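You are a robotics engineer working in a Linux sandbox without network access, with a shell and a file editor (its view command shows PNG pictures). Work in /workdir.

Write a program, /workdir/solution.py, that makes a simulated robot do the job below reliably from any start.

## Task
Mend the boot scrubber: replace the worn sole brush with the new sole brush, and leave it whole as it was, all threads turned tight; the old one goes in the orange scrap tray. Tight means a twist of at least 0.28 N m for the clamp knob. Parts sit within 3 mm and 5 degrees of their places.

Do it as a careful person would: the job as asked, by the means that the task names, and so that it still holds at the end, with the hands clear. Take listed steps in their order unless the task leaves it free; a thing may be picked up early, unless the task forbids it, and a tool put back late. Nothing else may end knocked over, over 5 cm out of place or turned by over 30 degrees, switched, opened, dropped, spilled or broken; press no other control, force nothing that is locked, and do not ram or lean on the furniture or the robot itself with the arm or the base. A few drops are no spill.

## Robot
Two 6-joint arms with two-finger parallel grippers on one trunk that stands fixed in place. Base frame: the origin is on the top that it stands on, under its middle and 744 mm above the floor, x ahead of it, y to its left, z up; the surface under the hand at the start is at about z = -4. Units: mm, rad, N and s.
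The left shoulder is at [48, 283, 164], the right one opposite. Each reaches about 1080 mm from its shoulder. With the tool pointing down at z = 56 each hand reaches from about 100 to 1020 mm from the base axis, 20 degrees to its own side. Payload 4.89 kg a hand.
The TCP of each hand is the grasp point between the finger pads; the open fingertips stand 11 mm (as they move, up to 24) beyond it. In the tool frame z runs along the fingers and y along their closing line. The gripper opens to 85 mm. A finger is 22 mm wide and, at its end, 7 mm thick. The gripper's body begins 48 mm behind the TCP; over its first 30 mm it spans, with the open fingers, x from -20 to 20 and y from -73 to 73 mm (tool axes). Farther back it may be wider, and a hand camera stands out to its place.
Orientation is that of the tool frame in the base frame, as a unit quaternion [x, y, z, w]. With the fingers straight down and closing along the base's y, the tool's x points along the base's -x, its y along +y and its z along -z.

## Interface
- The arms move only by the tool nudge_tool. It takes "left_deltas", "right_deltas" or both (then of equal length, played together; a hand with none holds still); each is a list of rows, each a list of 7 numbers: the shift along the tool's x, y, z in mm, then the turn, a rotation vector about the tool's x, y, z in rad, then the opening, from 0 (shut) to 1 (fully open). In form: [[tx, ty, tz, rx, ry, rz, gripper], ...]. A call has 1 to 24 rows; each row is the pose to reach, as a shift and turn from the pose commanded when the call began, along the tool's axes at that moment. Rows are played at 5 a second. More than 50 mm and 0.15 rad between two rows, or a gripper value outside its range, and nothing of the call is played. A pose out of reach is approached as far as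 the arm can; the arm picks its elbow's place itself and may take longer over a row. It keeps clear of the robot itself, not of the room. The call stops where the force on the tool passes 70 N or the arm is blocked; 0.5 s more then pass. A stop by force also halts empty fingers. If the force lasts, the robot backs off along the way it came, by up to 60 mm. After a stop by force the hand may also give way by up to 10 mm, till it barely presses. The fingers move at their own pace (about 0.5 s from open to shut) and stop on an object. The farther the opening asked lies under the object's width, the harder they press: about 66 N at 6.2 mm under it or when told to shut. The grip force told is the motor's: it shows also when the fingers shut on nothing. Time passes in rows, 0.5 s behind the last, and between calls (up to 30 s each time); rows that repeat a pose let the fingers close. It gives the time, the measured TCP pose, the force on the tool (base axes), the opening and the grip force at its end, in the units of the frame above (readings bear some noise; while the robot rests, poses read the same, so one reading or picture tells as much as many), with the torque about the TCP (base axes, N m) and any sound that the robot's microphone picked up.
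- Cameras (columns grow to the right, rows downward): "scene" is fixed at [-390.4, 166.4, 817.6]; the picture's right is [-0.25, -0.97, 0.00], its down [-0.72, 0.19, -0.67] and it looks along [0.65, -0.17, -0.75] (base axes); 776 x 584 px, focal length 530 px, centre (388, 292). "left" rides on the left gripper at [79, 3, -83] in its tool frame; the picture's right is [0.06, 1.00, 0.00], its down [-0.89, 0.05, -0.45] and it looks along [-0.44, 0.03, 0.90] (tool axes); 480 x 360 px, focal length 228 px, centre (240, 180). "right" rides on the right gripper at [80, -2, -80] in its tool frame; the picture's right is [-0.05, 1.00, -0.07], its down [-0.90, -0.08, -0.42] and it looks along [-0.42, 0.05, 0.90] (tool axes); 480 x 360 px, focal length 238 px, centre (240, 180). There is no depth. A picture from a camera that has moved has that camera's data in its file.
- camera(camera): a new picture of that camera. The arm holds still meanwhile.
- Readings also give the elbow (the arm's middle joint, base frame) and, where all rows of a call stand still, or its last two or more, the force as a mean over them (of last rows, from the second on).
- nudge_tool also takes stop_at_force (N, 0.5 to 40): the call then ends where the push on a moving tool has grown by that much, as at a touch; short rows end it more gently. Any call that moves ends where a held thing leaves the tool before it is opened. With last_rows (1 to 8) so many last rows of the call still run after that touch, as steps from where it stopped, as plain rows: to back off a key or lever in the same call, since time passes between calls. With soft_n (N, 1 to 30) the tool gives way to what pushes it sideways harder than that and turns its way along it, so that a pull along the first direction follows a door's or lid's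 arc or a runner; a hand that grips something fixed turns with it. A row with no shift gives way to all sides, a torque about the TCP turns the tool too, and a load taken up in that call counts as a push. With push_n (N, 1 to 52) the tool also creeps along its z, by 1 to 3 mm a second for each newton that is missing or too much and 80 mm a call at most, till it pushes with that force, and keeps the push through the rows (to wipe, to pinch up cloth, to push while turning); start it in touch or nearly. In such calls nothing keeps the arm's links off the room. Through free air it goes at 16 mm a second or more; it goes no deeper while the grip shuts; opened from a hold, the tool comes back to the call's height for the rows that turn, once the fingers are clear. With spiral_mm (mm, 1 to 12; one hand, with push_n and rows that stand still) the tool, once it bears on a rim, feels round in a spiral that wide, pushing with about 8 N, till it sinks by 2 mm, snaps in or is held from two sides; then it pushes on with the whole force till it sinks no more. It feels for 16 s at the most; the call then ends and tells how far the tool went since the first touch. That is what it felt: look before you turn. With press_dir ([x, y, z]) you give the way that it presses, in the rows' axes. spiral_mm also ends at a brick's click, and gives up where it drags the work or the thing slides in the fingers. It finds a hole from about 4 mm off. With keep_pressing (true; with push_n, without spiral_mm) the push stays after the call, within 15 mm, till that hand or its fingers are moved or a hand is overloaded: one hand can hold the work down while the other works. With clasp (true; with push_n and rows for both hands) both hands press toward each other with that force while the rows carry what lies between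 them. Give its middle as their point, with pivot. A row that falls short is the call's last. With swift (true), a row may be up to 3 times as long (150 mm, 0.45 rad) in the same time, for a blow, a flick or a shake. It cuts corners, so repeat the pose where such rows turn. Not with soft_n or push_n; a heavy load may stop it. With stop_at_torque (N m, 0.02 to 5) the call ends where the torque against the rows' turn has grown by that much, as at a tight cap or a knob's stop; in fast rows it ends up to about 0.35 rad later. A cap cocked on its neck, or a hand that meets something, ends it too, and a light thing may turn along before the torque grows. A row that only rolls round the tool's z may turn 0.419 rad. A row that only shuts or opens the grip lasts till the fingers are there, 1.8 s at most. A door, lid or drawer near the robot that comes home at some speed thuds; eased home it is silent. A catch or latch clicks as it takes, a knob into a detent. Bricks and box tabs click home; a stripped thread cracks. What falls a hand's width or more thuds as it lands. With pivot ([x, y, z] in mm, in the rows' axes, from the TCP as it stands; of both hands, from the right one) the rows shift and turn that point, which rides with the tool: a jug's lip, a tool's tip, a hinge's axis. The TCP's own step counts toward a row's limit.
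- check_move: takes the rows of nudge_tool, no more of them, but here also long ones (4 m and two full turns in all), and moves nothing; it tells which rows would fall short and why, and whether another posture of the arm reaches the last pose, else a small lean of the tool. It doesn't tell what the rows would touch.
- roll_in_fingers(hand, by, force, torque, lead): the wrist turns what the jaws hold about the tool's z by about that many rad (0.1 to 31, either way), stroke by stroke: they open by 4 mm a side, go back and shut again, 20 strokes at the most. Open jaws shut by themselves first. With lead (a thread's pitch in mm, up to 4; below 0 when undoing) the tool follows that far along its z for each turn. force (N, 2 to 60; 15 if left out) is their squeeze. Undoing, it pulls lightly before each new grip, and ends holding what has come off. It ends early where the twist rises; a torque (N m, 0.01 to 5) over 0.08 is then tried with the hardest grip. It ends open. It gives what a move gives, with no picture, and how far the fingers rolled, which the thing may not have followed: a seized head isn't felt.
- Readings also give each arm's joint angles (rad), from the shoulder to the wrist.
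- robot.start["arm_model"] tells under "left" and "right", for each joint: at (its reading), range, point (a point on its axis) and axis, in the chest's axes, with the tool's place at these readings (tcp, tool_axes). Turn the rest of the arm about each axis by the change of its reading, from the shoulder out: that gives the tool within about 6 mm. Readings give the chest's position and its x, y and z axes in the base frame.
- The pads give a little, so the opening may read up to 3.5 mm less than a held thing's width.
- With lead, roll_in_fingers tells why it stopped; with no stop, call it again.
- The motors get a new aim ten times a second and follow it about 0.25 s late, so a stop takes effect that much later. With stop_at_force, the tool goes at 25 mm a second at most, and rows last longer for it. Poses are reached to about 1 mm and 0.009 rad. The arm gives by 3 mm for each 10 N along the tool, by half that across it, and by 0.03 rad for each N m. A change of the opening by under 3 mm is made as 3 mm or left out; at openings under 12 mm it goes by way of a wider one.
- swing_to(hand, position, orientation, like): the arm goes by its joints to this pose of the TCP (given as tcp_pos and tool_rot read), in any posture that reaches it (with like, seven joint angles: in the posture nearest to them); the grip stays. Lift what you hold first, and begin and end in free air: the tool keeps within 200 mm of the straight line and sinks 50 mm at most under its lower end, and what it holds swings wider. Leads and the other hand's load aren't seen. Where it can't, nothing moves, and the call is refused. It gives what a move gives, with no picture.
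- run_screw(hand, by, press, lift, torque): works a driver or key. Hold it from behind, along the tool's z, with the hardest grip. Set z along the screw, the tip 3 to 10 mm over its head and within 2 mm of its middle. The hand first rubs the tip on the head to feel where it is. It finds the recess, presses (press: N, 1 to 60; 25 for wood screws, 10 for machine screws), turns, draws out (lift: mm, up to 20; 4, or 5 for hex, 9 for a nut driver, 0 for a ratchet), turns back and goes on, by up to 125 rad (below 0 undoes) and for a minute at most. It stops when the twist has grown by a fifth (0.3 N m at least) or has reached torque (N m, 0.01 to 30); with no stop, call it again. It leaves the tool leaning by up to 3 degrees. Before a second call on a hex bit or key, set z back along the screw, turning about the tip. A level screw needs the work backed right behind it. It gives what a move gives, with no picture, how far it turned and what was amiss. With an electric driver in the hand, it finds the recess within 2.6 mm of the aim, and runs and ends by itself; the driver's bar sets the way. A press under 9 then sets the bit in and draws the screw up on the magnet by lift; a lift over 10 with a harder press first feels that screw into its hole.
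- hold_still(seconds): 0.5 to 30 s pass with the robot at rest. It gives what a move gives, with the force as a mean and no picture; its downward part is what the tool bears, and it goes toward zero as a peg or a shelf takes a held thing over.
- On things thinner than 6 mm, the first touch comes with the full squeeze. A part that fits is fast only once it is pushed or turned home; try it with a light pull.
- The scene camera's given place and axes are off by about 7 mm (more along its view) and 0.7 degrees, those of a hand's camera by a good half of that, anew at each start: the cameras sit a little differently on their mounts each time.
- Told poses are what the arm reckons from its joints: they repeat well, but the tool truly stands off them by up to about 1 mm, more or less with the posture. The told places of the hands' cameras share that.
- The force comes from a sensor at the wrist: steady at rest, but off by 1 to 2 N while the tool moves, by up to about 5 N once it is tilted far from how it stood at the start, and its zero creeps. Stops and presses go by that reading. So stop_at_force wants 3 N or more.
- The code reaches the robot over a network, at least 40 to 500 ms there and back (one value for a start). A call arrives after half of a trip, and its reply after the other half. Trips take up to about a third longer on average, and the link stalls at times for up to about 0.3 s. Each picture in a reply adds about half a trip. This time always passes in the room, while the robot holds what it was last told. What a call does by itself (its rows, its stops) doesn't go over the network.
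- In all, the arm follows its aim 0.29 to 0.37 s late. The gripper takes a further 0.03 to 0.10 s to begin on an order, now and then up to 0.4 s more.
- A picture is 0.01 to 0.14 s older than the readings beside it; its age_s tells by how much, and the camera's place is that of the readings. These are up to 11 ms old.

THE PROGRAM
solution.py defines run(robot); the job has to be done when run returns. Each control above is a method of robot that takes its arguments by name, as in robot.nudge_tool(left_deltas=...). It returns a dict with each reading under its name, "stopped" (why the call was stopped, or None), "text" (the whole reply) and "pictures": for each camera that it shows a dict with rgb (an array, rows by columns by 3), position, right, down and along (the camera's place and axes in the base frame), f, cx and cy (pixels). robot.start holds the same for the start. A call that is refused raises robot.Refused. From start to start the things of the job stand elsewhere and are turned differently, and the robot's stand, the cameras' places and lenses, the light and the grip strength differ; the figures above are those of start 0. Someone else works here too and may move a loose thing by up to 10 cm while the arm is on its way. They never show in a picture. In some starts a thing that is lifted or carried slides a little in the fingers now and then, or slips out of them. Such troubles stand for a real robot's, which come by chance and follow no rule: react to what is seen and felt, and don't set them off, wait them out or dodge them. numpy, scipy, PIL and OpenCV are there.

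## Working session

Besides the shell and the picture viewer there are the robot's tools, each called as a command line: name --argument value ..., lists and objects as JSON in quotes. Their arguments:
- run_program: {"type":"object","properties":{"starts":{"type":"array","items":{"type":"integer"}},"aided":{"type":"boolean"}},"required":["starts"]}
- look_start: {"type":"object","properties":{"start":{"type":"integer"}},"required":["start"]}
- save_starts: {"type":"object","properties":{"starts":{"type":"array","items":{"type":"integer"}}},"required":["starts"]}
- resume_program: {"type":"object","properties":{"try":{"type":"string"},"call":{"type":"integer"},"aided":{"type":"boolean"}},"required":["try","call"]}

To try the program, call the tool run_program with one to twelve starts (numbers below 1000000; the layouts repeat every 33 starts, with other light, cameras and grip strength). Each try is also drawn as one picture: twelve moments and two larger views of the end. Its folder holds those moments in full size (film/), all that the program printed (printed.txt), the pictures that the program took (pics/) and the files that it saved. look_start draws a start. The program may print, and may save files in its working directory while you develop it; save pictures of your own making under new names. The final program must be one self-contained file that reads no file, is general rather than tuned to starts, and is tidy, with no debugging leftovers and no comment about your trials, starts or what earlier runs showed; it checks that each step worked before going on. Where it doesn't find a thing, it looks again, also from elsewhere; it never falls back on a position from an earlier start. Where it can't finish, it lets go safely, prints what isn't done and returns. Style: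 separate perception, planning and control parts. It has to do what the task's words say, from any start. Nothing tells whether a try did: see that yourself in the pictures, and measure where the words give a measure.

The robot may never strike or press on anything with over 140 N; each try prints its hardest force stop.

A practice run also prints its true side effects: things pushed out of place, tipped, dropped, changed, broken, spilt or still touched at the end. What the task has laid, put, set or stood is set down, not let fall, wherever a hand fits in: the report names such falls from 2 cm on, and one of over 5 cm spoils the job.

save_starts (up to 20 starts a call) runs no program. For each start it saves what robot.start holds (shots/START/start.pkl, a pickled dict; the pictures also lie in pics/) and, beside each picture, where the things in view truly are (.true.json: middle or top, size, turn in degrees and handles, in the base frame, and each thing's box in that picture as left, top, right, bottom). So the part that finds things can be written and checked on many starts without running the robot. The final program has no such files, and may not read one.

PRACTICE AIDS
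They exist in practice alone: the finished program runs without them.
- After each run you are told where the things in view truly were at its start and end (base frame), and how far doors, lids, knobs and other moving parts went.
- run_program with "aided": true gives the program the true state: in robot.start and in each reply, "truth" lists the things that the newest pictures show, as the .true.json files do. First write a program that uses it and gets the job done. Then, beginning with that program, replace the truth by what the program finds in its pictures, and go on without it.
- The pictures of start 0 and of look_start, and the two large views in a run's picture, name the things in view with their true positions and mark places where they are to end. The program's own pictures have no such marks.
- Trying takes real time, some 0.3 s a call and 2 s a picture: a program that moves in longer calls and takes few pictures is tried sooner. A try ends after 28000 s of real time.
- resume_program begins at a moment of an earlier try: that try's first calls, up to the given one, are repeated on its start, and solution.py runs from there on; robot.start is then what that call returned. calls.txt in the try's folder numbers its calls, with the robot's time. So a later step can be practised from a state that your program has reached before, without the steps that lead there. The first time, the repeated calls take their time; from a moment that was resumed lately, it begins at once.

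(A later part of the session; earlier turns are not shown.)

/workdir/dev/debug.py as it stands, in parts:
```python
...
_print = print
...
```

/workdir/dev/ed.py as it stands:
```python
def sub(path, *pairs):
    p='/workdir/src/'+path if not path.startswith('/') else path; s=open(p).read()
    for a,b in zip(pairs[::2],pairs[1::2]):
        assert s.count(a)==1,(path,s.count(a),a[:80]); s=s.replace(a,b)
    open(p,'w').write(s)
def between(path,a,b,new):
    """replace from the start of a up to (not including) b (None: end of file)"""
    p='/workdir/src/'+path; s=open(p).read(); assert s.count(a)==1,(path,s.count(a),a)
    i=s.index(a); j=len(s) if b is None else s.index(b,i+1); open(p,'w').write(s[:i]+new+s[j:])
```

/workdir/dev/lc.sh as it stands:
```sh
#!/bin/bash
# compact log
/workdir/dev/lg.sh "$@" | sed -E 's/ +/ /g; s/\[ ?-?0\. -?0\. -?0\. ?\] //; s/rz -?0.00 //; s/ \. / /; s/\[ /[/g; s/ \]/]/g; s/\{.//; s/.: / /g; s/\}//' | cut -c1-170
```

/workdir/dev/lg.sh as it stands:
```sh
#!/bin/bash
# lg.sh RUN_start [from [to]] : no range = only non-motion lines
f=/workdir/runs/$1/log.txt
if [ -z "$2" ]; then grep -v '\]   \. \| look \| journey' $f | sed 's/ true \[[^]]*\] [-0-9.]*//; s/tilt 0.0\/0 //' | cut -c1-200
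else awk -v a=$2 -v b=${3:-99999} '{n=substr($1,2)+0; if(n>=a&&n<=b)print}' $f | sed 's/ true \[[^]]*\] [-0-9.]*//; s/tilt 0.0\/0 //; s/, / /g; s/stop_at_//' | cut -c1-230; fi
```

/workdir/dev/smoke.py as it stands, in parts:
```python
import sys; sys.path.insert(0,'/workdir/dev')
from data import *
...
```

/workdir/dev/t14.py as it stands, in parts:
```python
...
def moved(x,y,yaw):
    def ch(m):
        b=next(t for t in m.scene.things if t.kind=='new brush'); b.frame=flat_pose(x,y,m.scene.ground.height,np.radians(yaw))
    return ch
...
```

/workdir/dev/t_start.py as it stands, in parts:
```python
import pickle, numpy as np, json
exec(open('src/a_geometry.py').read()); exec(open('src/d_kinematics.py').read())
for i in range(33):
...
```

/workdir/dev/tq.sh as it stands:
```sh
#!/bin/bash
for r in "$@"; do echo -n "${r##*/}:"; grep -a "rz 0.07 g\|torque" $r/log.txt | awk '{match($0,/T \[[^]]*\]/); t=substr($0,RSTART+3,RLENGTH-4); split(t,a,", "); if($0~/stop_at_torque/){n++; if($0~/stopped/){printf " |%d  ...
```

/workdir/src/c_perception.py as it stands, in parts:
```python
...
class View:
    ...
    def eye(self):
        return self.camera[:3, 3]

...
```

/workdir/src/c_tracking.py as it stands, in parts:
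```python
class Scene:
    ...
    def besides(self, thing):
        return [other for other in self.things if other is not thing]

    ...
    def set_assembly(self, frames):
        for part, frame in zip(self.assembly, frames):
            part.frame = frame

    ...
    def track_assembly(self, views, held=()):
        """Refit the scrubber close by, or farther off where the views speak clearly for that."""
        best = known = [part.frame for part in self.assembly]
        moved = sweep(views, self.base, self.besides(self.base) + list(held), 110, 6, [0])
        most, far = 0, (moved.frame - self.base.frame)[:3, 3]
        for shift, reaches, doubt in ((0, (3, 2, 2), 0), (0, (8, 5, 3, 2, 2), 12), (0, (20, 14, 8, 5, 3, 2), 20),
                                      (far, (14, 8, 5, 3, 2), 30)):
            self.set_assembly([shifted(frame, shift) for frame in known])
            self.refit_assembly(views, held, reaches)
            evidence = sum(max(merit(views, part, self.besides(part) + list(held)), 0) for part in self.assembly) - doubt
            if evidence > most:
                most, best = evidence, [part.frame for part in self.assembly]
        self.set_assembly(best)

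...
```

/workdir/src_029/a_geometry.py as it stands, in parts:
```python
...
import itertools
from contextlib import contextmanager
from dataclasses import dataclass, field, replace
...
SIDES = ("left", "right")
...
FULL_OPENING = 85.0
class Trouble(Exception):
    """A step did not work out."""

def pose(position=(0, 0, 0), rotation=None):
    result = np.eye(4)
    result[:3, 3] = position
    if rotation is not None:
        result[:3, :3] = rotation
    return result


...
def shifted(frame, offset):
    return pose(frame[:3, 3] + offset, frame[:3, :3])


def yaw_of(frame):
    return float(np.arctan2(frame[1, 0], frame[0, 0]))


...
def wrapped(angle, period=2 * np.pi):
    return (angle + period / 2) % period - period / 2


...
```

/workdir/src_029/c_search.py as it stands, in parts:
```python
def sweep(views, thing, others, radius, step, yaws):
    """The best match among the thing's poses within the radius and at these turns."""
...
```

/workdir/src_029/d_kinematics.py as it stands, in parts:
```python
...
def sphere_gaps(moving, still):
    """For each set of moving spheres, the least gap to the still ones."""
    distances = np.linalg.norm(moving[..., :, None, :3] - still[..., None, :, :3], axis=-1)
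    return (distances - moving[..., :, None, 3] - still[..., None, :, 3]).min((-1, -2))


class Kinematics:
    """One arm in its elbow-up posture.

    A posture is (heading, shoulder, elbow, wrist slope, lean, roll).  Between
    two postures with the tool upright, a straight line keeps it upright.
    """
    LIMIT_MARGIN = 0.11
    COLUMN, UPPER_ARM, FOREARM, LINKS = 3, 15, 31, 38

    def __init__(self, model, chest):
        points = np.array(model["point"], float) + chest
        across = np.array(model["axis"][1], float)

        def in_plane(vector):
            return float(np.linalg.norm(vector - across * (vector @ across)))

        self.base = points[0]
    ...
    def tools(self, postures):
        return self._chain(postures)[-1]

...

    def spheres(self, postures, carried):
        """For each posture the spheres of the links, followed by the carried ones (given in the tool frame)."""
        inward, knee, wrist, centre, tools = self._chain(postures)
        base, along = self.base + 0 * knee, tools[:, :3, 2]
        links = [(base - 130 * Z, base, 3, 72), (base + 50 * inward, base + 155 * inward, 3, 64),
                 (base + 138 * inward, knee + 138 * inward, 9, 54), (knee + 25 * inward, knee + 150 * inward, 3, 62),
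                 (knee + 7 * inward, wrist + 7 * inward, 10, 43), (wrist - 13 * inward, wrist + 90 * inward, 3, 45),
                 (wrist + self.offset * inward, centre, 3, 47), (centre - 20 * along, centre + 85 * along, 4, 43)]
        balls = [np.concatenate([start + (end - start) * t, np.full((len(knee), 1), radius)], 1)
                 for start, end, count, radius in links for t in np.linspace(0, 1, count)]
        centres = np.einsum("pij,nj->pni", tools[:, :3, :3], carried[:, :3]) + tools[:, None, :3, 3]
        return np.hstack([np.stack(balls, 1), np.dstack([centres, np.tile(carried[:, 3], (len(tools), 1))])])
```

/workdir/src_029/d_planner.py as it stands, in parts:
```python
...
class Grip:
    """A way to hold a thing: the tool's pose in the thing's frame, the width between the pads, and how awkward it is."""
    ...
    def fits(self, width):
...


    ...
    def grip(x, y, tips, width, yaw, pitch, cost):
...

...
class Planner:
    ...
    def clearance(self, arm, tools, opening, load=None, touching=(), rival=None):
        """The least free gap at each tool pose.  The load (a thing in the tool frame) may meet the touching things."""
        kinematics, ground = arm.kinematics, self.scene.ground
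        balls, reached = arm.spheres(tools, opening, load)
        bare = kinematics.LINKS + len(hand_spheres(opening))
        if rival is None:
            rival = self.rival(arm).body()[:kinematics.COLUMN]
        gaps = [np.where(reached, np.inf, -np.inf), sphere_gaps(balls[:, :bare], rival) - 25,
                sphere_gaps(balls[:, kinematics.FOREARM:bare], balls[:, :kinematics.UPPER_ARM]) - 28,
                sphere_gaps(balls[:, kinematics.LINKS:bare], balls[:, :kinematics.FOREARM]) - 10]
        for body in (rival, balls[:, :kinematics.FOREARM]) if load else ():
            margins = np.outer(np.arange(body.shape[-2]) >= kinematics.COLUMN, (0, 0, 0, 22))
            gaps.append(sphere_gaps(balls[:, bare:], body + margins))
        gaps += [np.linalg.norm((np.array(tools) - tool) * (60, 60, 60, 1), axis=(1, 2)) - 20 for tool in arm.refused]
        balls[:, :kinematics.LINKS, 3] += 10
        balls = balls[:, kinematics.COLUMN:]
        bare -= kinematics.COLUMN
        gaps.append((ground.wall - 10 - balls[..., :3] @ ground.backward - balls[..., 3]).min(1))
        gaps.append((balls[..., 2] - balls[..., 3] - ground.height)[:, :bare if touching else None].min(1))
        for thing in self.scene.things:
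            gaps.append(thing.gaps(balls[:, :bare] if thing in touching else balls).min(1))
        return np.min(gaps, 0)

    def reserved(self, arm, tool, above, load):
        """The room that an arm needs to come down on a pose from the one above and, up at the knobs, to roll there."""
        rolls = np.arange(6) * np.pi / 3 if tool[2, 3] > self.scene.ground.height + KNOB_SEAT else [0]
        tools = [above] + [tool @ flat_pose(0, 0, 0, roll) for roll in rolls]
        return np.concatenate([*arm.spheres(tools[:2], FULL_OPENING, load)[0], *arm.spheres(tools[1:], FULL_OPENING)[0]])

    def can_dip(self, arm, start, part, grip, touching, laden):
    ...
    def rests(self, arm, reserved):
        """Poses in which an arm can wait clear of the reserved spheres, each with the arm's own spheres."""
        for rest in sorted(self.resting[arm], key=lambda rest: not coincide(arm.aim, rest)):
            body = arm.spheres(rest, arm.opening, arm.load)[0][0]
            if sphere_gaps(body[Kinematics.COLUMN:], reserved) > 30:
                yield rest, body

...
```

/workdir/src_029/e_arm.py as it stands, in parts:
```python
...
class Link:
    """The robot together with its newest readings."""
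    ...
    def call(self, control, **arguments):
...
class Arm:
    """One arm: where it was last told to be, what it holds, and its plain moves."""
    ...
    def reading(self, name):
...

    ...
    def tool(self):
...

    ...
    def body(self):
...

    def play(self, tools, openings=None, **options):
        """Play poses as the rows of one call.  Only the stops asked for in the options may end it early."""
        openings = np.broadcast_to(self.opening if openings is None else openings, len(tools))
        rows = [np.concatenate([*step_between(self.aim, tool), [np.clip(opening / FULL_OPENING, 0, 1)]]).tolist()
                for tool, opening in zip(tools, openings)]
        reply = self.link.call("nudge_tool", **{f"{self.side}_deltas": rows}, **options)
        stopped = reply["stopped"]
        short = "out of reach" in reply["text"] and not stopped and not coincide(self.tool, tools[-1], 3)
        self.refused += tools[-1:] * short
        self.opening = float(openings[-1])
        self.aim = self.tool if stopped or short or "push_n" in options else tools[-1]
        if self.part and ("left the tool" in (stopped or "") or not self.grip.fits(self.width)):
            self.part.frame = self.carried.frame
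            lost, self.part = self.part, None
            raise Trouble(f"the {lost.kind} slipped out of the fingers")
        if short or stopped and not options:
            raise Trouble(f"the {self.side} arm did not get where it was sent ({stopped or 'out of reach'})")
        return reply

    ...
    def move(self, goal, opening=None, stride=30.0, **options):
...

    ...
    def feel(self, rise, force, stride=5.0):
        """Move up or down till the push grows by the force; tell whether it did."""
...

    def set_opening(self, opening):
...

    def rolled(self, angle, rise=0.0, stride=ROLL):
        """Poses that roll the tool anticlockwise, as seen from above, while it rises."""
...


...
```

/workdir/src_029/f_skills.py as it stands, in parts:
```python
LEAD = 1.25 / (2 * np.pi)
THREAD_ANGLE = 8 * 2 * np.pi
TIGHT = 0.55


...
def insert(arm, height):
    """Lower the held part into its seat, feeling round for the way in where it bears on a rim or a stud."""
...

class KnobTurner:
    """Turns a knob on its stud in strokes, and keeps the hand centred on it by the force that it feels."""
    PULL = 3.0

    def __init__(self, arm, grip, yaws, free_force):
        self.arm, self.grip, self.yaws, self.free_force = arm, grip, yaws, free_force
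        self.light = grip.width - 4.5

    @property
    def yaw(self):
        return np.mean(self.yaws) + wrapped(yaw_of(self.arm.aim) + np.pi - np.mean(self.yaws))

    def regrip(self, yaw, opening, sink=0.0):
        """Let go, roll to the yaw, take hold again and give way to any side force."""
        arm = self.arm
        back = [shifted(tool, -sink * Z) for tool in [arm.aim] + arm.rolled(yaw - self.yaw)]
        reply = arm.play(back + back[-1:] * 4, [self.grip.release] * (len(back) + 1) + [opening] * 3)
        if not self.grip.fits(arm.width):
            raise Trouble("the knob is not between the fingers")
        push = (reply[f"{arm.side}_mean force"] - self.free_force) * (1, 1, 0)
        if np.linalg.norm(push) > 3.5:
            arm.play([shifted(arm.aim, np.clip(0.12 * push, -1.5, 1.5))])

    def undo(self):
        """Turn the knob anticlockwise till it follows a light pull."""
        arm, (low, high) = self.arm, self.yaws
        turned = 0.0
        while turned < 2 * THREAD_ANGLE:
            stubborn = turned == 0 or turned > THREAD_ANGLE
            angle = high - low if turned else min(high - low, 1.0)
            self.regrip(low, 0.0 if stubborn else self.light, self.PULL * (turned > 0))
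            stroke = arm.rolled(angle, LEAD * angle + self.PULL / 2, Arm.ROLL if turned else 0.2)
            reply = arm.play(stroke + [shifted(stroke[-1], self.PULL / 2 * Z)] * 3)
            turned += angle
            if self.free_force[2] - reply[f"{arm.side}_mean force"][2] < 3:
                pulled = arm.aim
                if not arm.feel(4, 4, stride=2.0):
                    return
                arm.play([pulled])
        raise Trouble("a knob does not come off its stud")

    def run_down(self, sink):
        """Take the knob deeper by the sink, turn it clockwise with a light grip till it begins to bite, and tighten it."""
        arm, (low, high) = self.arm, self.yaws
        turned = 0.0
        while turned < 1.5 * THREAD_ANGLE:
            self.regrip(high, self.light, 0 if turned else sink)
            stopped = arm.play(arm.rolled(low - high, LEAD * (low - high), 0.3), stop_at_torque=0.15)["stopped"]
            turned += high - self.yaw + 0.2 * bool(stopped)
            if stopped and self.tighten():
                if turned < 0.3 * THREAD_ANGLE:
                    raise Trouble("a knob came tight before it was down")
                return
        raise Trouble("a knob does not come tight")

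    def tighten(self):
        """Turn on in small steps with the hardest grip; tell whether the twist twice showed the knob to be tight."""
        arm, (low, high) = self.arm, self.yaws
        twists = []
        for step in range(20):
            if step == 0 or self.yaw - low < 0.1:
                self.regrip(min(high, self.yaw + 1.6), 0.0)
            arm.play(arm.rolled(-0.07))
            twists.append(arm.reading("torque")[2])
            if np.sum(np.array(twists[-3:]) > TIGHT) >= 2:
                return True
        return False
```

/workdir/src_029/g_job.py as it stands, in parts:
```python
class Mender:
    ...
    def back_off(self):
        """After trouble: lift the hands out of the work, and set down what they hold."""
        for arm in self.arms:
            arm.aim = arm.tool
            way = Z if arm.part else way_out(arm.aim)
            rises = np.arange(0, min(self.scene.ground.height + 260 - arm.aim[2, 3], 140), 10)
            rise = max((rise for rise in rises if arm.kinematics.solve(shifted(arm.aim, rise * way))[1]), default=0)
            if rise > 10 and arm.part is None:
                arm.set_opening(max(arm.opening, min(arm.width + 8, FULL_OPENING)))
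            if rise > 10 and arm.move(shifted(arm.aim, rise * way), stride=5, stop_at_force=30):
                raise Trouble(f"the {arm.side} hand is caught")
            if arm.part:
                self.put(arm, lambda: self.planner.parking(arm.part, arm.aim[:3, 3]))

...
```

```bash
cd /workdir && cat > /tmp/e.py <<'EOF'
import sys; sys.path.insert(0,'/workdir/dev')
from ed import *
sub('c_tracking.py','''        moved = sweep(views, self.base, self.besides(self.base) + list(held), 110, 6, [0])
        most, far = 0, (moved.frame - self.base.frame)[:3, 3]
        for shift, reaches, doubt in ((0, (3, 2, 2), 0), (0, (8, 5, 3, 2, 2), 12), (0, (20, 14, 8, 5, 3, 2), 20),
                                      (far, (14, 8, 5, 3, 2), 30)):
            self.set_assembly([shifted(frame, shift) for frame in known])
''','''        moved = sweep(views, self.base, self.besides(self.base) + list(held), 110, 6, np.arange(-3, 4) / 10)
        most, near, far = 0, np.eye(4), moved.frame @ inverse(self.base.frame)
        for motion, reaches, doubt in ((near, (3, 2, 2), 0), (near, (8, 5, 3, 2, 2), 12), (near, (20, 14, 8, 5, 3, 2), 20),
                                       (far, (14, 8, 5, 3, 2), 30)):
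            self.set_assembly([motion @ frame for frame in known])
''')
sub('a_geometry.py','''def pose(position''','''class OutOfReach(Trouble):
    """An arm stopped short of where it was sent, to keep clear of the robot itself."""


def pose(position''','from contextlib import contextmanager','from contextlib import contextmanager, suppress')
sub('e_arm.py','''        if short or stopped and not options:
            raise Trouble(f"the {self.side} arm did not get where it was sent ({stopped or 'out of reach'})")
''','''        if short:
            raise OutOfReach(f"the {self.side} arm did not get where it was sent")
        if stopped and not options:
            raise Trouble(f"the {self.side} arm was stopped ({stopped})")
''')
sub('g_job.py','''            if rise > 10 and arm.move(shifted(arm.aim, rise * way), stride=5, stop_at_force=30):
                raise Trouble(f"the {arm.side} hand is caught")
''','''            with suppress(OutOfReach):
                if rise > 10 and arm.move(shifted(arm.aim, rise * way), stride=5, stop_at_force=30):
                    raise Trouble(f"the {arm.side} hand is caught")
''')
sub('d_kinematics.py','''    COLUMN, UPPER_ARM, FOREARM, LINKS = 3, 15, 31, 38
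''','''    # Where the spheres of each piece end in the list of an arm's spheres.
    COLUMN, SHOULDER, UPPER_ARM, ELBOW, FOREARM, LINKS = 3, 6, 15, 18, 31, 38
''','''    def spheres(self, postures, carried):''','''    @classmethod
    def with_berth(cls, spheres):
        """An arm's spheres with the extra room that the other arm has to leave round its upper arm and elbow."""
        index = np.arange(spheres.shape[-2])
        return spheres + np.outer((index >= cls.SHOULDER) & (index < cls.ELBOW), (0, 0, 0, 28))

    def spheres(self, postures, carried):''')
sub('d_planner.py','''        gaps = [np.where(reached, np.inf, -np.inf), sphere_gaps(balls[:, :bare], rival) - 25,
''','''        gaps = [np.where(reached, np.inf, -np.inf),
                sphere_gaps(kinematics.with_berth(balls[:, :bare]), kinematics.with_berth(rival)) - 25,
''','''        return np.concatenate([*arm.spheres(tools[:2], FULL_OPENING, load)[0], *arm.spheres(tools[1:], FULL_OPENING)[0]])
''','''        bodies = *arm.spheres(tools[:2], FULL_OPENING, load)[0], *arm.spheres(tools[1:], FULL_OPENING)[0]
        return np.concatenate([Kinematics.with_berth(body) for body in bodies])
''','sphere_gaps(body[Kinematics.COLUMN:], reserved) > 30','sphere_gaps(Kinematics.with_berth(body)[Kinematics.COLUMN:], reserved) > 30')
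between('f_skills.py','class KnobTurner',None,'''class KnobTurner:
    """Turns a knob on its stud in strokes, and keeps the hand centred on it by the force that it feels.

    The grip is kept gentle, since a hard one shakes the scrubber so that it creeps along with the knob.
    """
    PULL, GENTLE_GRIP, FULL_SQUEEZE = 3.0, 21.0, 6.0

    def __init__(self, arm, grip, yaws, free_force):
        self.arm, self.grip, self.yaws, self.free_force = arm, grip, yaws, free_force
        self.gentle = grip.width - 4.5

    @property
    def yaw(self):
        return np.mean(self.yaws) + wrapped(yaw_of(self.arm.aim) + np.pi - np.mean(self.yaws))

    def regrip(self, yaw, squeeze=0.0, sink=0.0):
        """Let go, roll to the yaw, take hold again (by the squeeze more than gently) and give way to any side force."""
        arm = self.arm
        back = [shifted(tool, -sink * Z) for tool in [arm.aim] + arm.rolled(yaw - self.yaw)]
        reply = arm.play(back + back[-1:] * 4, [self.grip.release] * (len(back) + 1) + [self.gentle - squeeze] * 3)
        if not self.grip.fits(arm.width):
            raise Trouble("the knob is not between the fingers")
        if not squeeze:
            self.gentle += np.clip((arm.reading("grip_force") - self.GENTLE_GRIP) / 15, -1.5, 1.5)
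        push = (reply[f"{arm.side}_mean force"] - self.free_force) * (1, 1, 0)
        if np.linalg.norm(push) > 3.5:
            arm.play([shifted(arm.aim, np.clip(0.12 * push, -1.5, 1.5))])

    def undo(self):
        """Break the knob loose, and turn it anticlockwise till it follows a light pull."""
        arm, (low, high) = self.arm, self.yaws
        turned = 0.0
        while turned < 2 * THREAD_ANGLE:
            stubborn = turned == 0 or turned > THREAD_ANGLE
            angle = high - low if turned else 0.5
            self.regrip(low, self.FULL_SQUEEZE * stubborn, self.PULL * (turned > 0))
            stroke = arm.rolled(angle, LEAD * angle + self.PULL / 2, Arm.ROLL if turned else 0.25)
            reply = arm.play(stroke + [shifted(stroke[-1], self.PULL / 2 * Z)] * 3)
            turned += angle
            if self.free_force[2] - reply[f"{arm.side}_mean force"][2] < 3 and arm.reading("grip_force") > 10:
                pulled = arm.aim
                if not arm.feel(4, 4, stride=2.0):
                    return
                arm.play([pulled])
        raise Trouble("a knob does not come off its stud")

    def run_down(self, sink):
        """Take the knob deeper by the sink, turn it clockwise till it begins to bite, and tighten it."""
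        arm, (low, high) = self.arm, self.yaws
        turned = 0.0
        while turned < 1.5 * THREAD_ANGLE:
            self.regrip(high, sink=0 if turned else sink)
            stopped = arm.play(arm.rolled(low - high, LEAD * (low - high), 0.3), stop_at_torque=BITE)["stopped"]
            turned += high - self.yaw + 0.2 * bool(stopped)
            twist = self.tighten() if stopped else 0.0
            if twist > BITE:
                if turned < 0.3 * THREAD_ANGLE:
                    raise Trouble("a knob came tight before it was down")
                if twist > TIGHT:
                    return
                break
        raise Trouble("a knob does not come tight")

    def tighten(self):
        """Turn on in small steps till the twist is well over tight, gripping harder if the pads slip; return the twist."""
        arm, (low, high) = self.arm, self.yaws
        torques, squeeze = np.zeros((2, 3)), 0.0
        for steps in (12, 6, 6, 6):
            for step in range(steps):
                if step == 0 or self.yaw - low < 0.1:
                    self.regrip(min(high, self.yaw + 1.6), squeeze)
                arm.play(arm.rolled(-0.07))
                torques = np.vstack([torques, arm.reading("torque")])
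                if np.median(torques[-3:, 2]) > 2 * TIGHT:
                    return np.median(torques[-3:, 2])
            if np.median(torques[-5:, 2]) < BITE / 2:
                break
            shaking = np.median(np.linalg.norm(torques[-5:, :2], axis=1)) > 0.7
            squeeze += -0.7 if shaking else self.FULL_SQUEEZE / 3
        return np.median(torques[-5:, 2])


''')
sub('f_skills.py','TIGHT = 0.55\n','BITE, TIGHT = 0.15, 0.28\n')
EOF
python3 /tmp/e.py; tail -c 200 src_029/f_skills.py | cat -A | tail -4; head -3 src/g_job.py; python3 dev/smoke.py; sed -i 's/rz 0.07 g\\|/rz 0.07 g [0-9]*  ->\\|/' dev/tq.sh; cat > dev/x_torque.py <<'EOF'

def _run(robot):
    link=Link(robot); side=max(SIDES,key=lambda s:link.readings[s+'_grip_force'])
    arm=Arm(link,side); w=arm.width
    def kyaw():
        tr=link.call('camera',camera=side).get('truth') or []
        k=min((t for t in tr if 'knob' in t['name']),key=lambda t:np.linalg.norm(t['centre']-arm.tool[:3,3]),default=None); b=[t['yaw'] for t in tr if 'base' in t['name']]
        return k and k['yaw'], b
    _print(kyaw()); y=yaw_of(arm.aim)+np.pi
    KnobTurner(arm,Grip(np.eye(4),w,0),(y,y+5.6),np.zeros(3)).run_down(0) if 0 else None
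    k=KnobTurner(arm,Grip(np.eye(4),w,0),(y,y+5.6),np.zeros(3)); globals()['THREAD_ANGLE']=30
    k.run_down(0); arm.set_opening(w+8); _print(kyaw())
EOF
python3 dev/build.py dev/x_torque.py
```

```text
                return True$
        return False$
$
$
class Mender:
    """Does the job: takes the scrubber apart, swaps the sole brush and builds it up again."""
    SURVEY = (((330, 170, 390), 0.0), ((250, 230, 410), 0.45), ((300, 170, 490), 0.2), ((330, 240, 390), -0.25))
['mast', 'leaflet', 'base', 'worn brush', 'frame', 'side brush', 'side brush', 'knob', 'knob']
2014 lines
```

resume_program --try "runs/029_start23" --call 345 --aided true

```text
start 23: the program ran to its end; ended at 907 s after 19 calls; force stops 0; side effects: the hand isn't clear of bs base; picture: runs/033_start23/film.png
truly, at the start (base frame, mm): scrubber base middle [213.0, -28.0, 56.0], turned -63.0 degrees; new sole brush middle [258.0, -285.0, 16.0], turned 20.0 degrees; scraper frame middle [213.0, -28.0, 37.0], turned -63.0 degrees; side brush middle [177.0, 44.0, 61.0], turned -63.0 degrees; side brush middle [249.0, -100.0, 61.0], turned 117.0 degrees; clamp knob middle [169.0, 58.0, 112.0], turned 54.0 degrees; clamp knob middle [257.0, -115.0, 111.0], turned 80.0 degrees; worn sole brush middle [213.0, -28.0, 27.0], turned -63.0 degrees; orange scrap tray top [369.0, 260.0, 1.0], turned -66.0 degrees; scrubber leaflet middle [491.0, -112.0, 122.0], turned -81.0 degrees; scrap tray middle [369.0, 260.0, 15.0], turned -66.0 degrees
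truly, at the end (base frame, mm): scrubber base middle [210.0, -27.0, 56.0], turned -64.0 degrees; new sole brush middle [210.0, -28.0, 27.0], turned -64.0 degrees; scraper frame middle [210.0, -27.0, 37.0], turned -64.0 degrees; side brush middle [174.0, 45.0, 61.0], turned -64.0 degrees; side brush middle [245.0, -99.0, 61.0], turned 116.0 degrees; clamp knob middle [167.0, 60.0, 109.0], turned -83.0 degrees; clamp knob middle [253.0, -115.0, 109.0], turned -84.0 degrees; worn sole brush middle [369.0, 260.0, 20.0], turned -155.0 degrees; orange scrap tray top [369.0, 260.0, 1.0], turned -66.0 degrees; scrubber leaflet middle [551.0, -103.0, 122.0], turned -87.0 degrees; scrap tray middle [369.0, 260.0, 15.0], turned -66.0 degrees
(-110.0, [-64.0])
(-84.0, [-64.0])
```

```bash
cd /workdir; dev/lc.sh 033_start23 1 30 | cut -c1-150
```

```text
[2 861s] r 19 rz 0.68 g 30 -> [251.9 -114.0 131.9] F [0.3 -0.53 0.36] T [0.06 0.04 0.01] w 35.6 71.2 
[3 865s] r 19 [0. 0. 1.1] rz -0.68 g 30 torque 0.15 -> [252.2 -114.2 130.8] F [0.5 -0.2 -0.3] T [0.02 0.05 0.03] w 35.6 71.6 
[4 871s] r 19 rz 0.68 g 32 -> [252.0 -114.1 130.6] F [0.29 -0.61 0.03] T [0.1 0.02 0.01] w 36.0 54.4 
[5 876s] r 19 [-0. 0. 1.1] rz -0.68 g 32 torque 0.15 -> [252.0 -114.3 129.5] F [-0.9 -0.6 -0.2] T [0.11 -0.08 0.02] w 36.0 54.6 
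[6 881s] r 19 rz 0.68 g 33 -> [252.0 -114.1 129.3] F [-0.33 -0.85 0.42] T [0.03 -0.08 0.02] w 35.3 17.9 
[7 886s] r 19 [0. 0. 1.1] rz -0.68 g 33 torque 0.15 -> [251.9 -114.4 128.3] F [0.1 -0.6 -0.3] T [0.08 0.12 0.02] w 35.3 17.4 
[8 892s] r 19 rz 0.68 g 33 -> [251.8 -114.3 128.1] F [-0.16 -0.69 -0.03] T [0.02 -0.03 0.01] w 35.6 27.0 
[9 893s] r 19 [0. -0. 1.1] rz -0.68 g 33 torque 0.15 -> [252.0 -114.3 127.9] F [-0.8 -0.3 -0.1] T [0.04 -0.3 -0.21] w 35.6 26.7 stopped in row 6 (righ
[10 897s] r 9 rz -1.24 g 33 -> [252.1 -114.3 127.8] F [0.47 -0.67 0.23] T [0.06 -0.09 -0.19] w 35.6 23.6 
[11 898s] r 1 rz 0.07 g 33 -> [252.1 -114.3 127.8] F [1.1 -0.5 0.0] T [0.15 0.29 0.31] w 35.6 23.1 
[12 900s] r 1 rz 0.07 g 33 -> [252.1 -114.3 127.8] F [0.4 1.1 -0.2] T [-0.35 -0.08 0.38] w 35.6 23.3 
[13 901s] r 1 rz 0.07 g 33 -> [252.2 -114.3 127.9] F [0.6 -1.6 0.4] T [0.28 0.19 0.49] w 35.6 23.5 
[14 902s] r 1 rz 0.07 g 33 -> [252.2 -114.3 127.9] F [0.6 -2.0 0.7] T [0.33 0.15 0.55] w 35.6 23.1 
[15 903s] r 1 rz 0.07 g 33 -> [252.2 -114.3 127.9] F [0.3 -1.4 0.5] T [0.12 -0.01 0.53] w 35.3 20.7 
[16 904s] r 1 rz 0.07 g 33 -> [252.2 -114.4 127.9] F [0.8 -2.1 0.3] T [0.32 0.15 0.67] w 35.3 20.8 
[17 905s] r 1 rz 0.07 g 33 -> [252.2 -114.4 127.9] F [0.8 -1.7 0.3] T [0.17 -0.01 0.7] w 34.6 20.7 
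[18 907s] r 2 g 43 -> [252.2 -114.4 127.8] F [0.37 -0.62 0.04] T [0.08 0.01 0.02] w 42.2 0.7 
```

```bash
cd /workdir && (python3 dev/sim.py runs/029_* runs/027_start{0,4,7,8} > /tmp/s1.txt 2>&1 &  python3 dev/sim.py runs/028_* runs/025_start{1,3,6} runs/027_start9 > /tmp/s2.txt 2>&1; wait); cat /tmp/s1.txt /tmp/s2.txt | sed 's/ (5.6)//g' | cut -c1-200
```

```text
Traceback (most recent call last):
  File "/workdir/dev/sim.py", line 41, in <module>
    maps=[simulate(r.split('/')[-1])[1]['map'] for r in sys.argv[1:] if r[0]!='-']
          ~~~~~~~~^^^^^^^^^^^^^^^^^^
  File "/workdir/dev/sim.py", line 37, in simulate
    try: m.mend(); ok='OK  '
         ~~~~~~^^
  File "/workdir/src/g_job.py", line 275, in mend
    self.scrap(worn, tray)
    ~~~~~~~~~~^^^^^^^^^^^^
  File "/workdir/dev/sim.py", line 25, in scrap
    def scrap(s,*a): ST['map']=map_of(s.scene,k=0.3); _scrap(s,*a)
                               ~~~~~~^^^^^^^^^^^^^^^
  File "/workdir/dev/data.py", line 129, in map_of
    cv2.fillConvexPoly(im,cv2.convexHull(np.int32(p)),PAL[sol.COLOUR_INDEX[s.colour]].tolist())
                                                      ~~~^^^^^^^^^^^^^^^^^^^^^^^^^^^^
IndexError: index 9 is out of bounds for axis 0 with size 9
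Traceback (most recent call last):
  File "/workdir/dev/sim.py", line 41, in <module>
    maps=[simulate(r.split('/')[-1])[1]['map'] for r in sys.argv[1:] if r[0]!='-']
          ~~~~~~~~^^^^^^^^^^^^^^^^^^
  File "/workdir/dev/sim.py", line 37, in simulate
    try: m.mend(); ok='OK  '
         ~~~~~~^^
  File "/workdir/src/g_job.py", line 275, in mend
    self.scrap(worn, tray)
    ~~~~~~~~~~^^^^^^^^^^^^
  File "/workdir/dev/sim.py", line 25, in scrap
    def scrap(s,*a): ST['map']=map_of(s.scene,k=0.3); _scrap(s,*a)
                               ~~~~~~^^^^^^^^^^^^^^^
  File "/workdir/dev/data.py", line 129, in map_of
    cv2.fillConvexPoly(im,cv2.convexHull(np.int32(p)),PAL[sol.COLOUR_INDEX[s.colour]].tolist())
                                                      ~~~^^^^^^^^^^^^^^^^^^^^^^^^^^^^
IndexError: index 9 is out of bounds for axis 0 with size 9
```

```bash
cd /workdir && ls && wc -l src/*.py && cat dev/data.py && cat dev/tq.sh && cat dev/sim.py
```

```text
dev
pics
runs
shots
solution.py
src
src_027
src_028
src_029
start0
view
   194 src/a_geometry.py
   107 src/b_parts.py
   284 src/c_perception.py
   148 src/c_search.py
   176 src/c_tracking.py
   132 src/d_kinematics.py
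   335 src/d_planner.py
   135 src/e_arm.py
   120 src/f_skills.py
   313 src/g_job.py
  1944 total
"""Loading of saved pictures and truth for offline work."""
import pickle, json, glob, os, re, sys
import numpy as np, cv2
from PIL import Image
def load_src(*names):
    import types
    m=types.ModuleType('sol'); sys.modules['sol']=m
    for f in sorted(glob.glob('/workdir/src/*.py')):
        if not names or os.path.basename(f)[0] in names: exec(compile(open(f).read(),f,'exec'),m.__dict__)
    return {k:v for k,v in m.__dict__.items() if not k.startswith('__')}
def start_of(i): return pickle.load(open(f'/workdir/shots/{i}/start.pkl','rb'))
def truth_of(i):
    out={}
    for c in ('scene','left','right'):
        for t in json.load(open(f'/workdir/shots/{i}/pics/000_{c}.true.json'))['things']:
            if 'centre' in t: out[(t['name'],tuple(t['centre']))]=t
    return list(out.values())
def picture(f):
    d=json.load(open(f[:-4]+'.json')); d['rgb']=np.array(Image.open(f).convert('RGB')); return d
def cam_pose(p):
    from scipy.spatial.transform import Rotation
    T=np.eye(4); T[:3,:3]=Rotation.from_matrix(np.column_stack([p['right'],p['down'],p['along']])).as_matrix(); T[:3,3]=p['position']; return T
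def tool_pose(r,k):
    from scipy.spatial.transform import Rotation
    T=np.eye(4); T[:3,:3]=Rotation.from_quat(r[k+'_tool_rot']).as_matrix(); T[:3,3]=r[k+'_tcp_pos']; return T
def tool_of_picture(i,k,p):
    s=start_of(i); mount=np.linalg.inv(tool_pose(s,k))@cam_pose(s['pictures'][k]); return cam_pose(p)@np.linalg.inv(mount)
KIND={'scrubber base':'base','new sole brush':'new brush','worn sole brush':'worn brush','scraper frame':'frame','side brush':'side brush','clamp knob':'knob','scrap tray':'tray'}
def true_things(truth,s=None):
    import sol
    s=s or next(t['size'][0]/290 for t in truth if t['name']=='scrubber base')
    out=[]
    for t in truth:
        if t['name'] in KIND:
            k=KIND[t['name']]; F=sol.flat_pose(*t['centre'][:2],t['centre'][2]-t['size'][2]/2,np.radians(t['yaw']))
            if k=='side brush': F=F@sol.pose((-18*s,0,0))
            out.append(sol.Thing(k,F,t['size'][1]/232 if k=='tray' else s))
    return out
def views_of(d,opening=85,only=None):
    """Views of a run's pictures (no start pictures)."""
    import sol
    i=int(d.split('start')[1]); st=start_of(i); out=[]
    K={k:sol.Kinematics(st['arm_model'][k],np.array(st['chest position'])) for k in sol.SIDES}
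    lens={k:sol.Lens() for k in sol.SIDES}
    fs=[f for f in sorted(glob.glob(d+'/pics/*t.png')) if '000_' not in f]
    sides=[f.split('_')[-1][:-4] for f in fs]; pics=[picture(f) for f in fs]
    tools=[tool_of_picture(i,k,p) for k,p in zip(sides,pics)]
    order=range(len(fs)) if only is None else only
    for n in order:
        k,T=sides[n],tools[n]; body=[]
        for m in ([n,n^1] if '017_' in d else [n]):
            hs=sol.hand_spheres(opening)
            if m==n: hs=hs[:0]
            hs[:,:3]=sol.apply(tools[m],hs[:,:3]); kk=K[sides[m]]
            body+=[hs+[0,0,0,3],kk.spheres(kk.solve(tools[m])[0],np.zeros((0,4)))[0][:-4]+[0,0,0,10]]
        v=sol.View(pics[n],lens[k],T,opening,np.concatenate(body)); v.side=k; v.file=fs[n]; out.append(v)
    return out
PAL=np.array([(200,190,170),(120,170,255),(110,110,160),(0,0,0),(110,80,50),(0,160,60),(255,120,0),(220,0,0),(240,220,40)],float)
def class_picture(v):
    import sol; sh=np.tensordot(np.linalg.inv(sol.KINSHIP),v.shares,1)
    im=np.einsum('kij,kc->ijc',sh,PAL)+(1-sh.sum(0))[...,None]*[255,0,255]
    return (im*(0.45+0.55*v.clear[...,None])).astype(np.uint8)
def tile(ims,cols,out='/workdir/view/a.png',scale=1):
    ims=[cv2.resize(np.asarray(i,np.uint8),None,fx=scale,fy=scale,interpolation=cv2.INTER_AREA) for i in ims]
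    while len(ims)%cols: ims.append(0*ims[0])
    Image.fromarray(np.vstack([np.hstack(ims[k:k+cols]) for k in range(0,len(ims),cols)])).save(out)
def overlay(v,things,k=2,others=(),fingers=True):
    import sol
    im=cv2.resize((v.image*(0.7+0.3*v.clear[...,None])).astype(np.uint8),None,fx=k,fy=k,interpolation=cv2.INTER_CUBIC)
    for t in list(things)+[sol.Thing('fingers',v.tool)]*(fingers and v.opening>84):
        o=sol.Outline(v,t,[x for x in list(things)+list(others) if x is not t])
        if not len(o.points): continue
        off,w=o.measure(3); px=v.project(o.points)
        for p,n,d,ww in zip(px,o.normals,off,w):
            if np.abs(p).max()>2000: continue
            a=tuple(np.round((p+0.5)*k-0.5).astype(int)); b=tuple(np.round((p+n*d+0.5)*k-0.5).astype(int))
            if ww>0.3: cv2.line(im,a,b,(0,255,255),1)
            cv2.circle(im,a,1,(255,0,255) if ww>0.3 else (0,80,255),-1)
    return im
class Shot: pass
def shots_of(run,which=None):
    """Views of a logged run, each with the scene's things as they were believed before it."""
    import sol
    d=f'/workdir/runs/{run}'; out=[]
    recs=pickle.load(open(d+'/views.pkl','rb')); fs=[f for f in sorted(glob.glob(d+'/pics/*t.png'),key=lambda f:int(f.split('/')[-1].split('_')[0])) if '/000_' not in f]
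    for r,f in zip(recs,fs):
        if which is not None and not (which(r) if callable(which) else r['n'] in which): continue
        s=Shot(); s.n=r['n']; s.run=run; s.rec=r
        last=[x for x in recs if x['side']==r['side']][-1]
        lens=sol.Lens(last['colour'].copy(),last['error'].copy())
        s.view=sol.View(dict(r['picture'],rgb=np.array(Image.open(f).convert('RGB'))),lens,r['tool'],r['opening'],r['body'])
        s.things=[sol.Thing(k,F,sc,*m) for k,F,sc,_,*m in r['things']]; s.assembly=[t for t,x in zip(s.things,r['things']) if x[3]]
        s.load=r['load'] and sol.Thing(r['load'][0],r['tool']@r['load'][1],r['load'][2]); s.truth=r['truth']; out.append(s)
    return out
def planning_of(run,k=-1):
    """Scene, arms and planner as they were at a picture of a logged run."""
    import sol, types
    recs=pickle.load(open(f'/workdir/runs/{run}/views.pkl','rb')); r=recs[k]
    views=[s.view for s in shots_of(run,[x['n'] for x in recs[:4]])]
    for v in views: v.lens.learn_table(views[views.index(v)%2::2])
    sc=sol.Scene.__new__(sol.Scene); sc.ground=sol.Ground(views,sol.TABLE_HEIGHT)
    sc.things=[sol.Thing(k,sol.pose(F[:3,3],sol.Rotation.from_matrix(F[:3,:3]).as_matrix()),s,*m) for k,F,s,_,*m in r['things']]; sc.assembly=[t for t,x in zip(sc.things,r['things']) if x[3]]
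    sc.base=next(t for t in sc.things if t.kind=='base'); sc.ground.points[...,2]=sc.ground.height=sc.base.frame[2,3]
    link=sol.Link(types.SimpleNamespace(start=start_of(0))); arms=[sol.Arm(link,s) for s in sol.SIDES]
    for a,T in zip(arms,r['tools']): set_arm(a,T)
    return sc,arms,sol.Planner(sc,arms)
def set_arm(a,T):
    import sol
    a.aim=T; a.link.readings[a.side+'_tcp_pos']=T[:3,3]; a.link.readings[a.side+'_tool_rot']=sol.Rotation.from_matrix(T[:3,:3]).as_quat()
def why(pl,arm,tools,opening,load=None,touching=()):
    import sol
    K=arm.kinematics; balls,reached=arm.spheres(tools,opening,load); bare=K.LINKS+len(sol.hand_spheres(opening))
    pad=np.outer(np.arange(balls.shape[1]) < bare, (0, 0, 0, 1))
    g={'reach':np.where(reached,99,-99).min(),'rival':(sol.sphere_gaps(balls+25*pad,pl.rival(arm).body()[:K.COLUMN])).min(),
       'own':(sol.sphere_gaps(balls[:,K.FOREARM:bare],balls[:,:K.UPPER_ARM])-28).min(),'ownload':(sol.sphere_gaps((balls+10*pad)[:,K.LINKS:],balls[:,:K.FOREARM])).min()}
    balls[:,:K.LINKS,3]+=10; balls=balls[:,K.COLUMN:]; bare-=K.COLUMN; gr=pl.scene.ground
    g['wall']=(gr.wall-10-balls[...,:3]@gr.backward-balls[...,3]).min(); g['table']=(balls[...,2]-balls[...,3]-gr.height)[:,:bare].min()
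    for i,t in enumerate(pl.scene.things):
        near=balls[:,:bare] if t in touching else balls
        g[f'{t.kind}{i}']=min((s.distance(near[...,:3])-near[...,3]).min() for s in t.solids())
    return {k:round(float(v),1) for k,v in g.items() if v<3}
def map_of(sc,extra=(),k=0.6):
    import sol
    g=sc.ground; im=np.where(g.bare[...,None],(225,220,205),np.where(g.top[...,None],(170,170,170),(90,90,90))).astype(np.uint8)
    im=cv2.resize(im,None,fx=5*k,fy=5*k,interpolation=cv2.INTER_NEAREST)
    for t in list(sc.things)+list(extra):
        for s in sorted(t.solids(),key=lambda s:s.frame[2,3]):
            p=(s.lattice(8)[:,1::-1]-g.points[0,0,1::-1])*k
            cv2.fillConvexPoly(im,cv2.convexHull(np.int32(p)),PAL[sol.COLOUR_INDEX[s.colour]].tolist())
    return im[::-1,::-1][int(200*k):int(1150*k),int(150*k):int(1750*k)].copy()
#!/bin/bash
for r in "$@"; do echo -n "${r##*/}:"; grep -a "rz 0.07 g [0-9]*  ->\|torque" $r/log.txt | awk '{match($0,/T \[[^]]*\]/); t=substr($0,RSTART+3,RLENGTH-4); split(t,a,", "); if($0~/stop_at_torque/){n++; if($0~/stopped/){printf " |%d S%s:",n,a[3]; n=0}} else printf " %s", a[3]}'; echo; done
"""Runs the job's planning on a surveyed scene with a make-believe robot: python3 dev/sim.py [-v] runs..."""
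import sys,time; sys.path.insert(0,'/workdir/dev')
from data import *
globals().update(load_src()); import sol
V='-v' in sys.argv; np.set_printoptions(precision=0,suppress=True)
def fake_play(self,tools,openings=None,**o):
    op=np.broadcast_to(self.opening if openings is None else openings,len(tools)); set_arm(self,tools[-1]); self.opening=float(op[-1])
    self.link.readings[self.side+'_width']=max(self.opening,self.grip.width if self.part else 0); ST['rows']+=len(tools)
    assert self.kinematics.solve(tools)[1].all(),'out of reach'
    return {'stopped':None}
sol.Arm.play=fake_play
def fake_squeeze(arm,grip): arm.opening=0.; arm.link.readings[arm.side+'_width']=grip.width
sol.squeeze=fake_squeeze
sol.lower_onto=lambda arm,h,*a:arm.play([shifted(arm.aim,(h-arm.aim[2,3])*Z)]) and True
sol.insert=lambda arm,h:sol.lower_onto(arm,h)
sol.KnobTurner.undo=sol.KnobTurner.run_down=lambda s,*a:ST['log'].append('(%.1f)'%(s.yaws[1]-s.yaws[0]))
sol.Mender.look=lambda s,a:None
sol.Mender.find_again=lambda s,t:tilt_of(t.frame)<0.6 and t not in s.scene.assembly and s.scene.add(t,t.laid(np.append(t.middle[:2],s.scene.ground.height),turn(yaw_of(t.frame)*Z)).frame)
sol.Scene.track=lambda *a,**k:True
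sol.Scene.track_held=lambda s,v,t,*a:t
_take=sol.Mender.take
def take(s,part,arm,grip): ST['log'].append(f"{part.kind[:2]}:{arm.side[0]}{grip.cost:.0f}".rstrip('0') if grip.cost==0 else f"{part.kind[:2]}:{arm.side[0]}{grip.cost:.0f}"); _take(s,part,arm,grip)
sol.Mender.take=take
_scrap=sol.Mender.scrap
def scrap(s,*a): ST['map']=map_of(s.scene,k=0.3); _scrap(s,*a)
sol.Mender.scrap=scrap
sol.print=lambda *a:ST['log'].append('['+' '.join(map(str,a))+']')
def simulate(run,change=None):
    global ST; ST={'rows':0,'log':[],'map':None}; t=time.time()
    m=Mender.__new__(Mender); m.to_do=[0]*9; recs=pickle.load(open(f'/workdir/runs/{run}/views.pkl','rb'))
    k=next(i for i,r in enumerate(recs) if any(x[0]=='new brush' for x in r['things']))
    m.scene,m.arms,m.planner=planning_of(run,k); m.link=m.arms[0].link
    for p,(_,seat) in zip(m.scene.assembly[1:],SEATS): p.seat=seat
    get=lambda k:next(t for t in m.scene.things if t.kind==k)
    if change: change(m)
    m.survey=lambda:(get('tray'),get('new brush'))
    try: m.mend(); ok='OK  '
    except (Trouble,AssertionError) as e: ok='FAIL'; ST['log'].append(str(e)); ST['map']=map_of(m.scene,k=0.3)
    print(run,ok,ST['rows'],'rows %.0fs'%(time.time()-t),' '.join(ST['log'])[:400],flush=True); return m,ST
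if __name__=='__main__':
    maps=[simulate(r.split('/')[-1])[1]['map'] for r in sys.argv[1:] if r[0]!='-']
    tile(maps,4)
```

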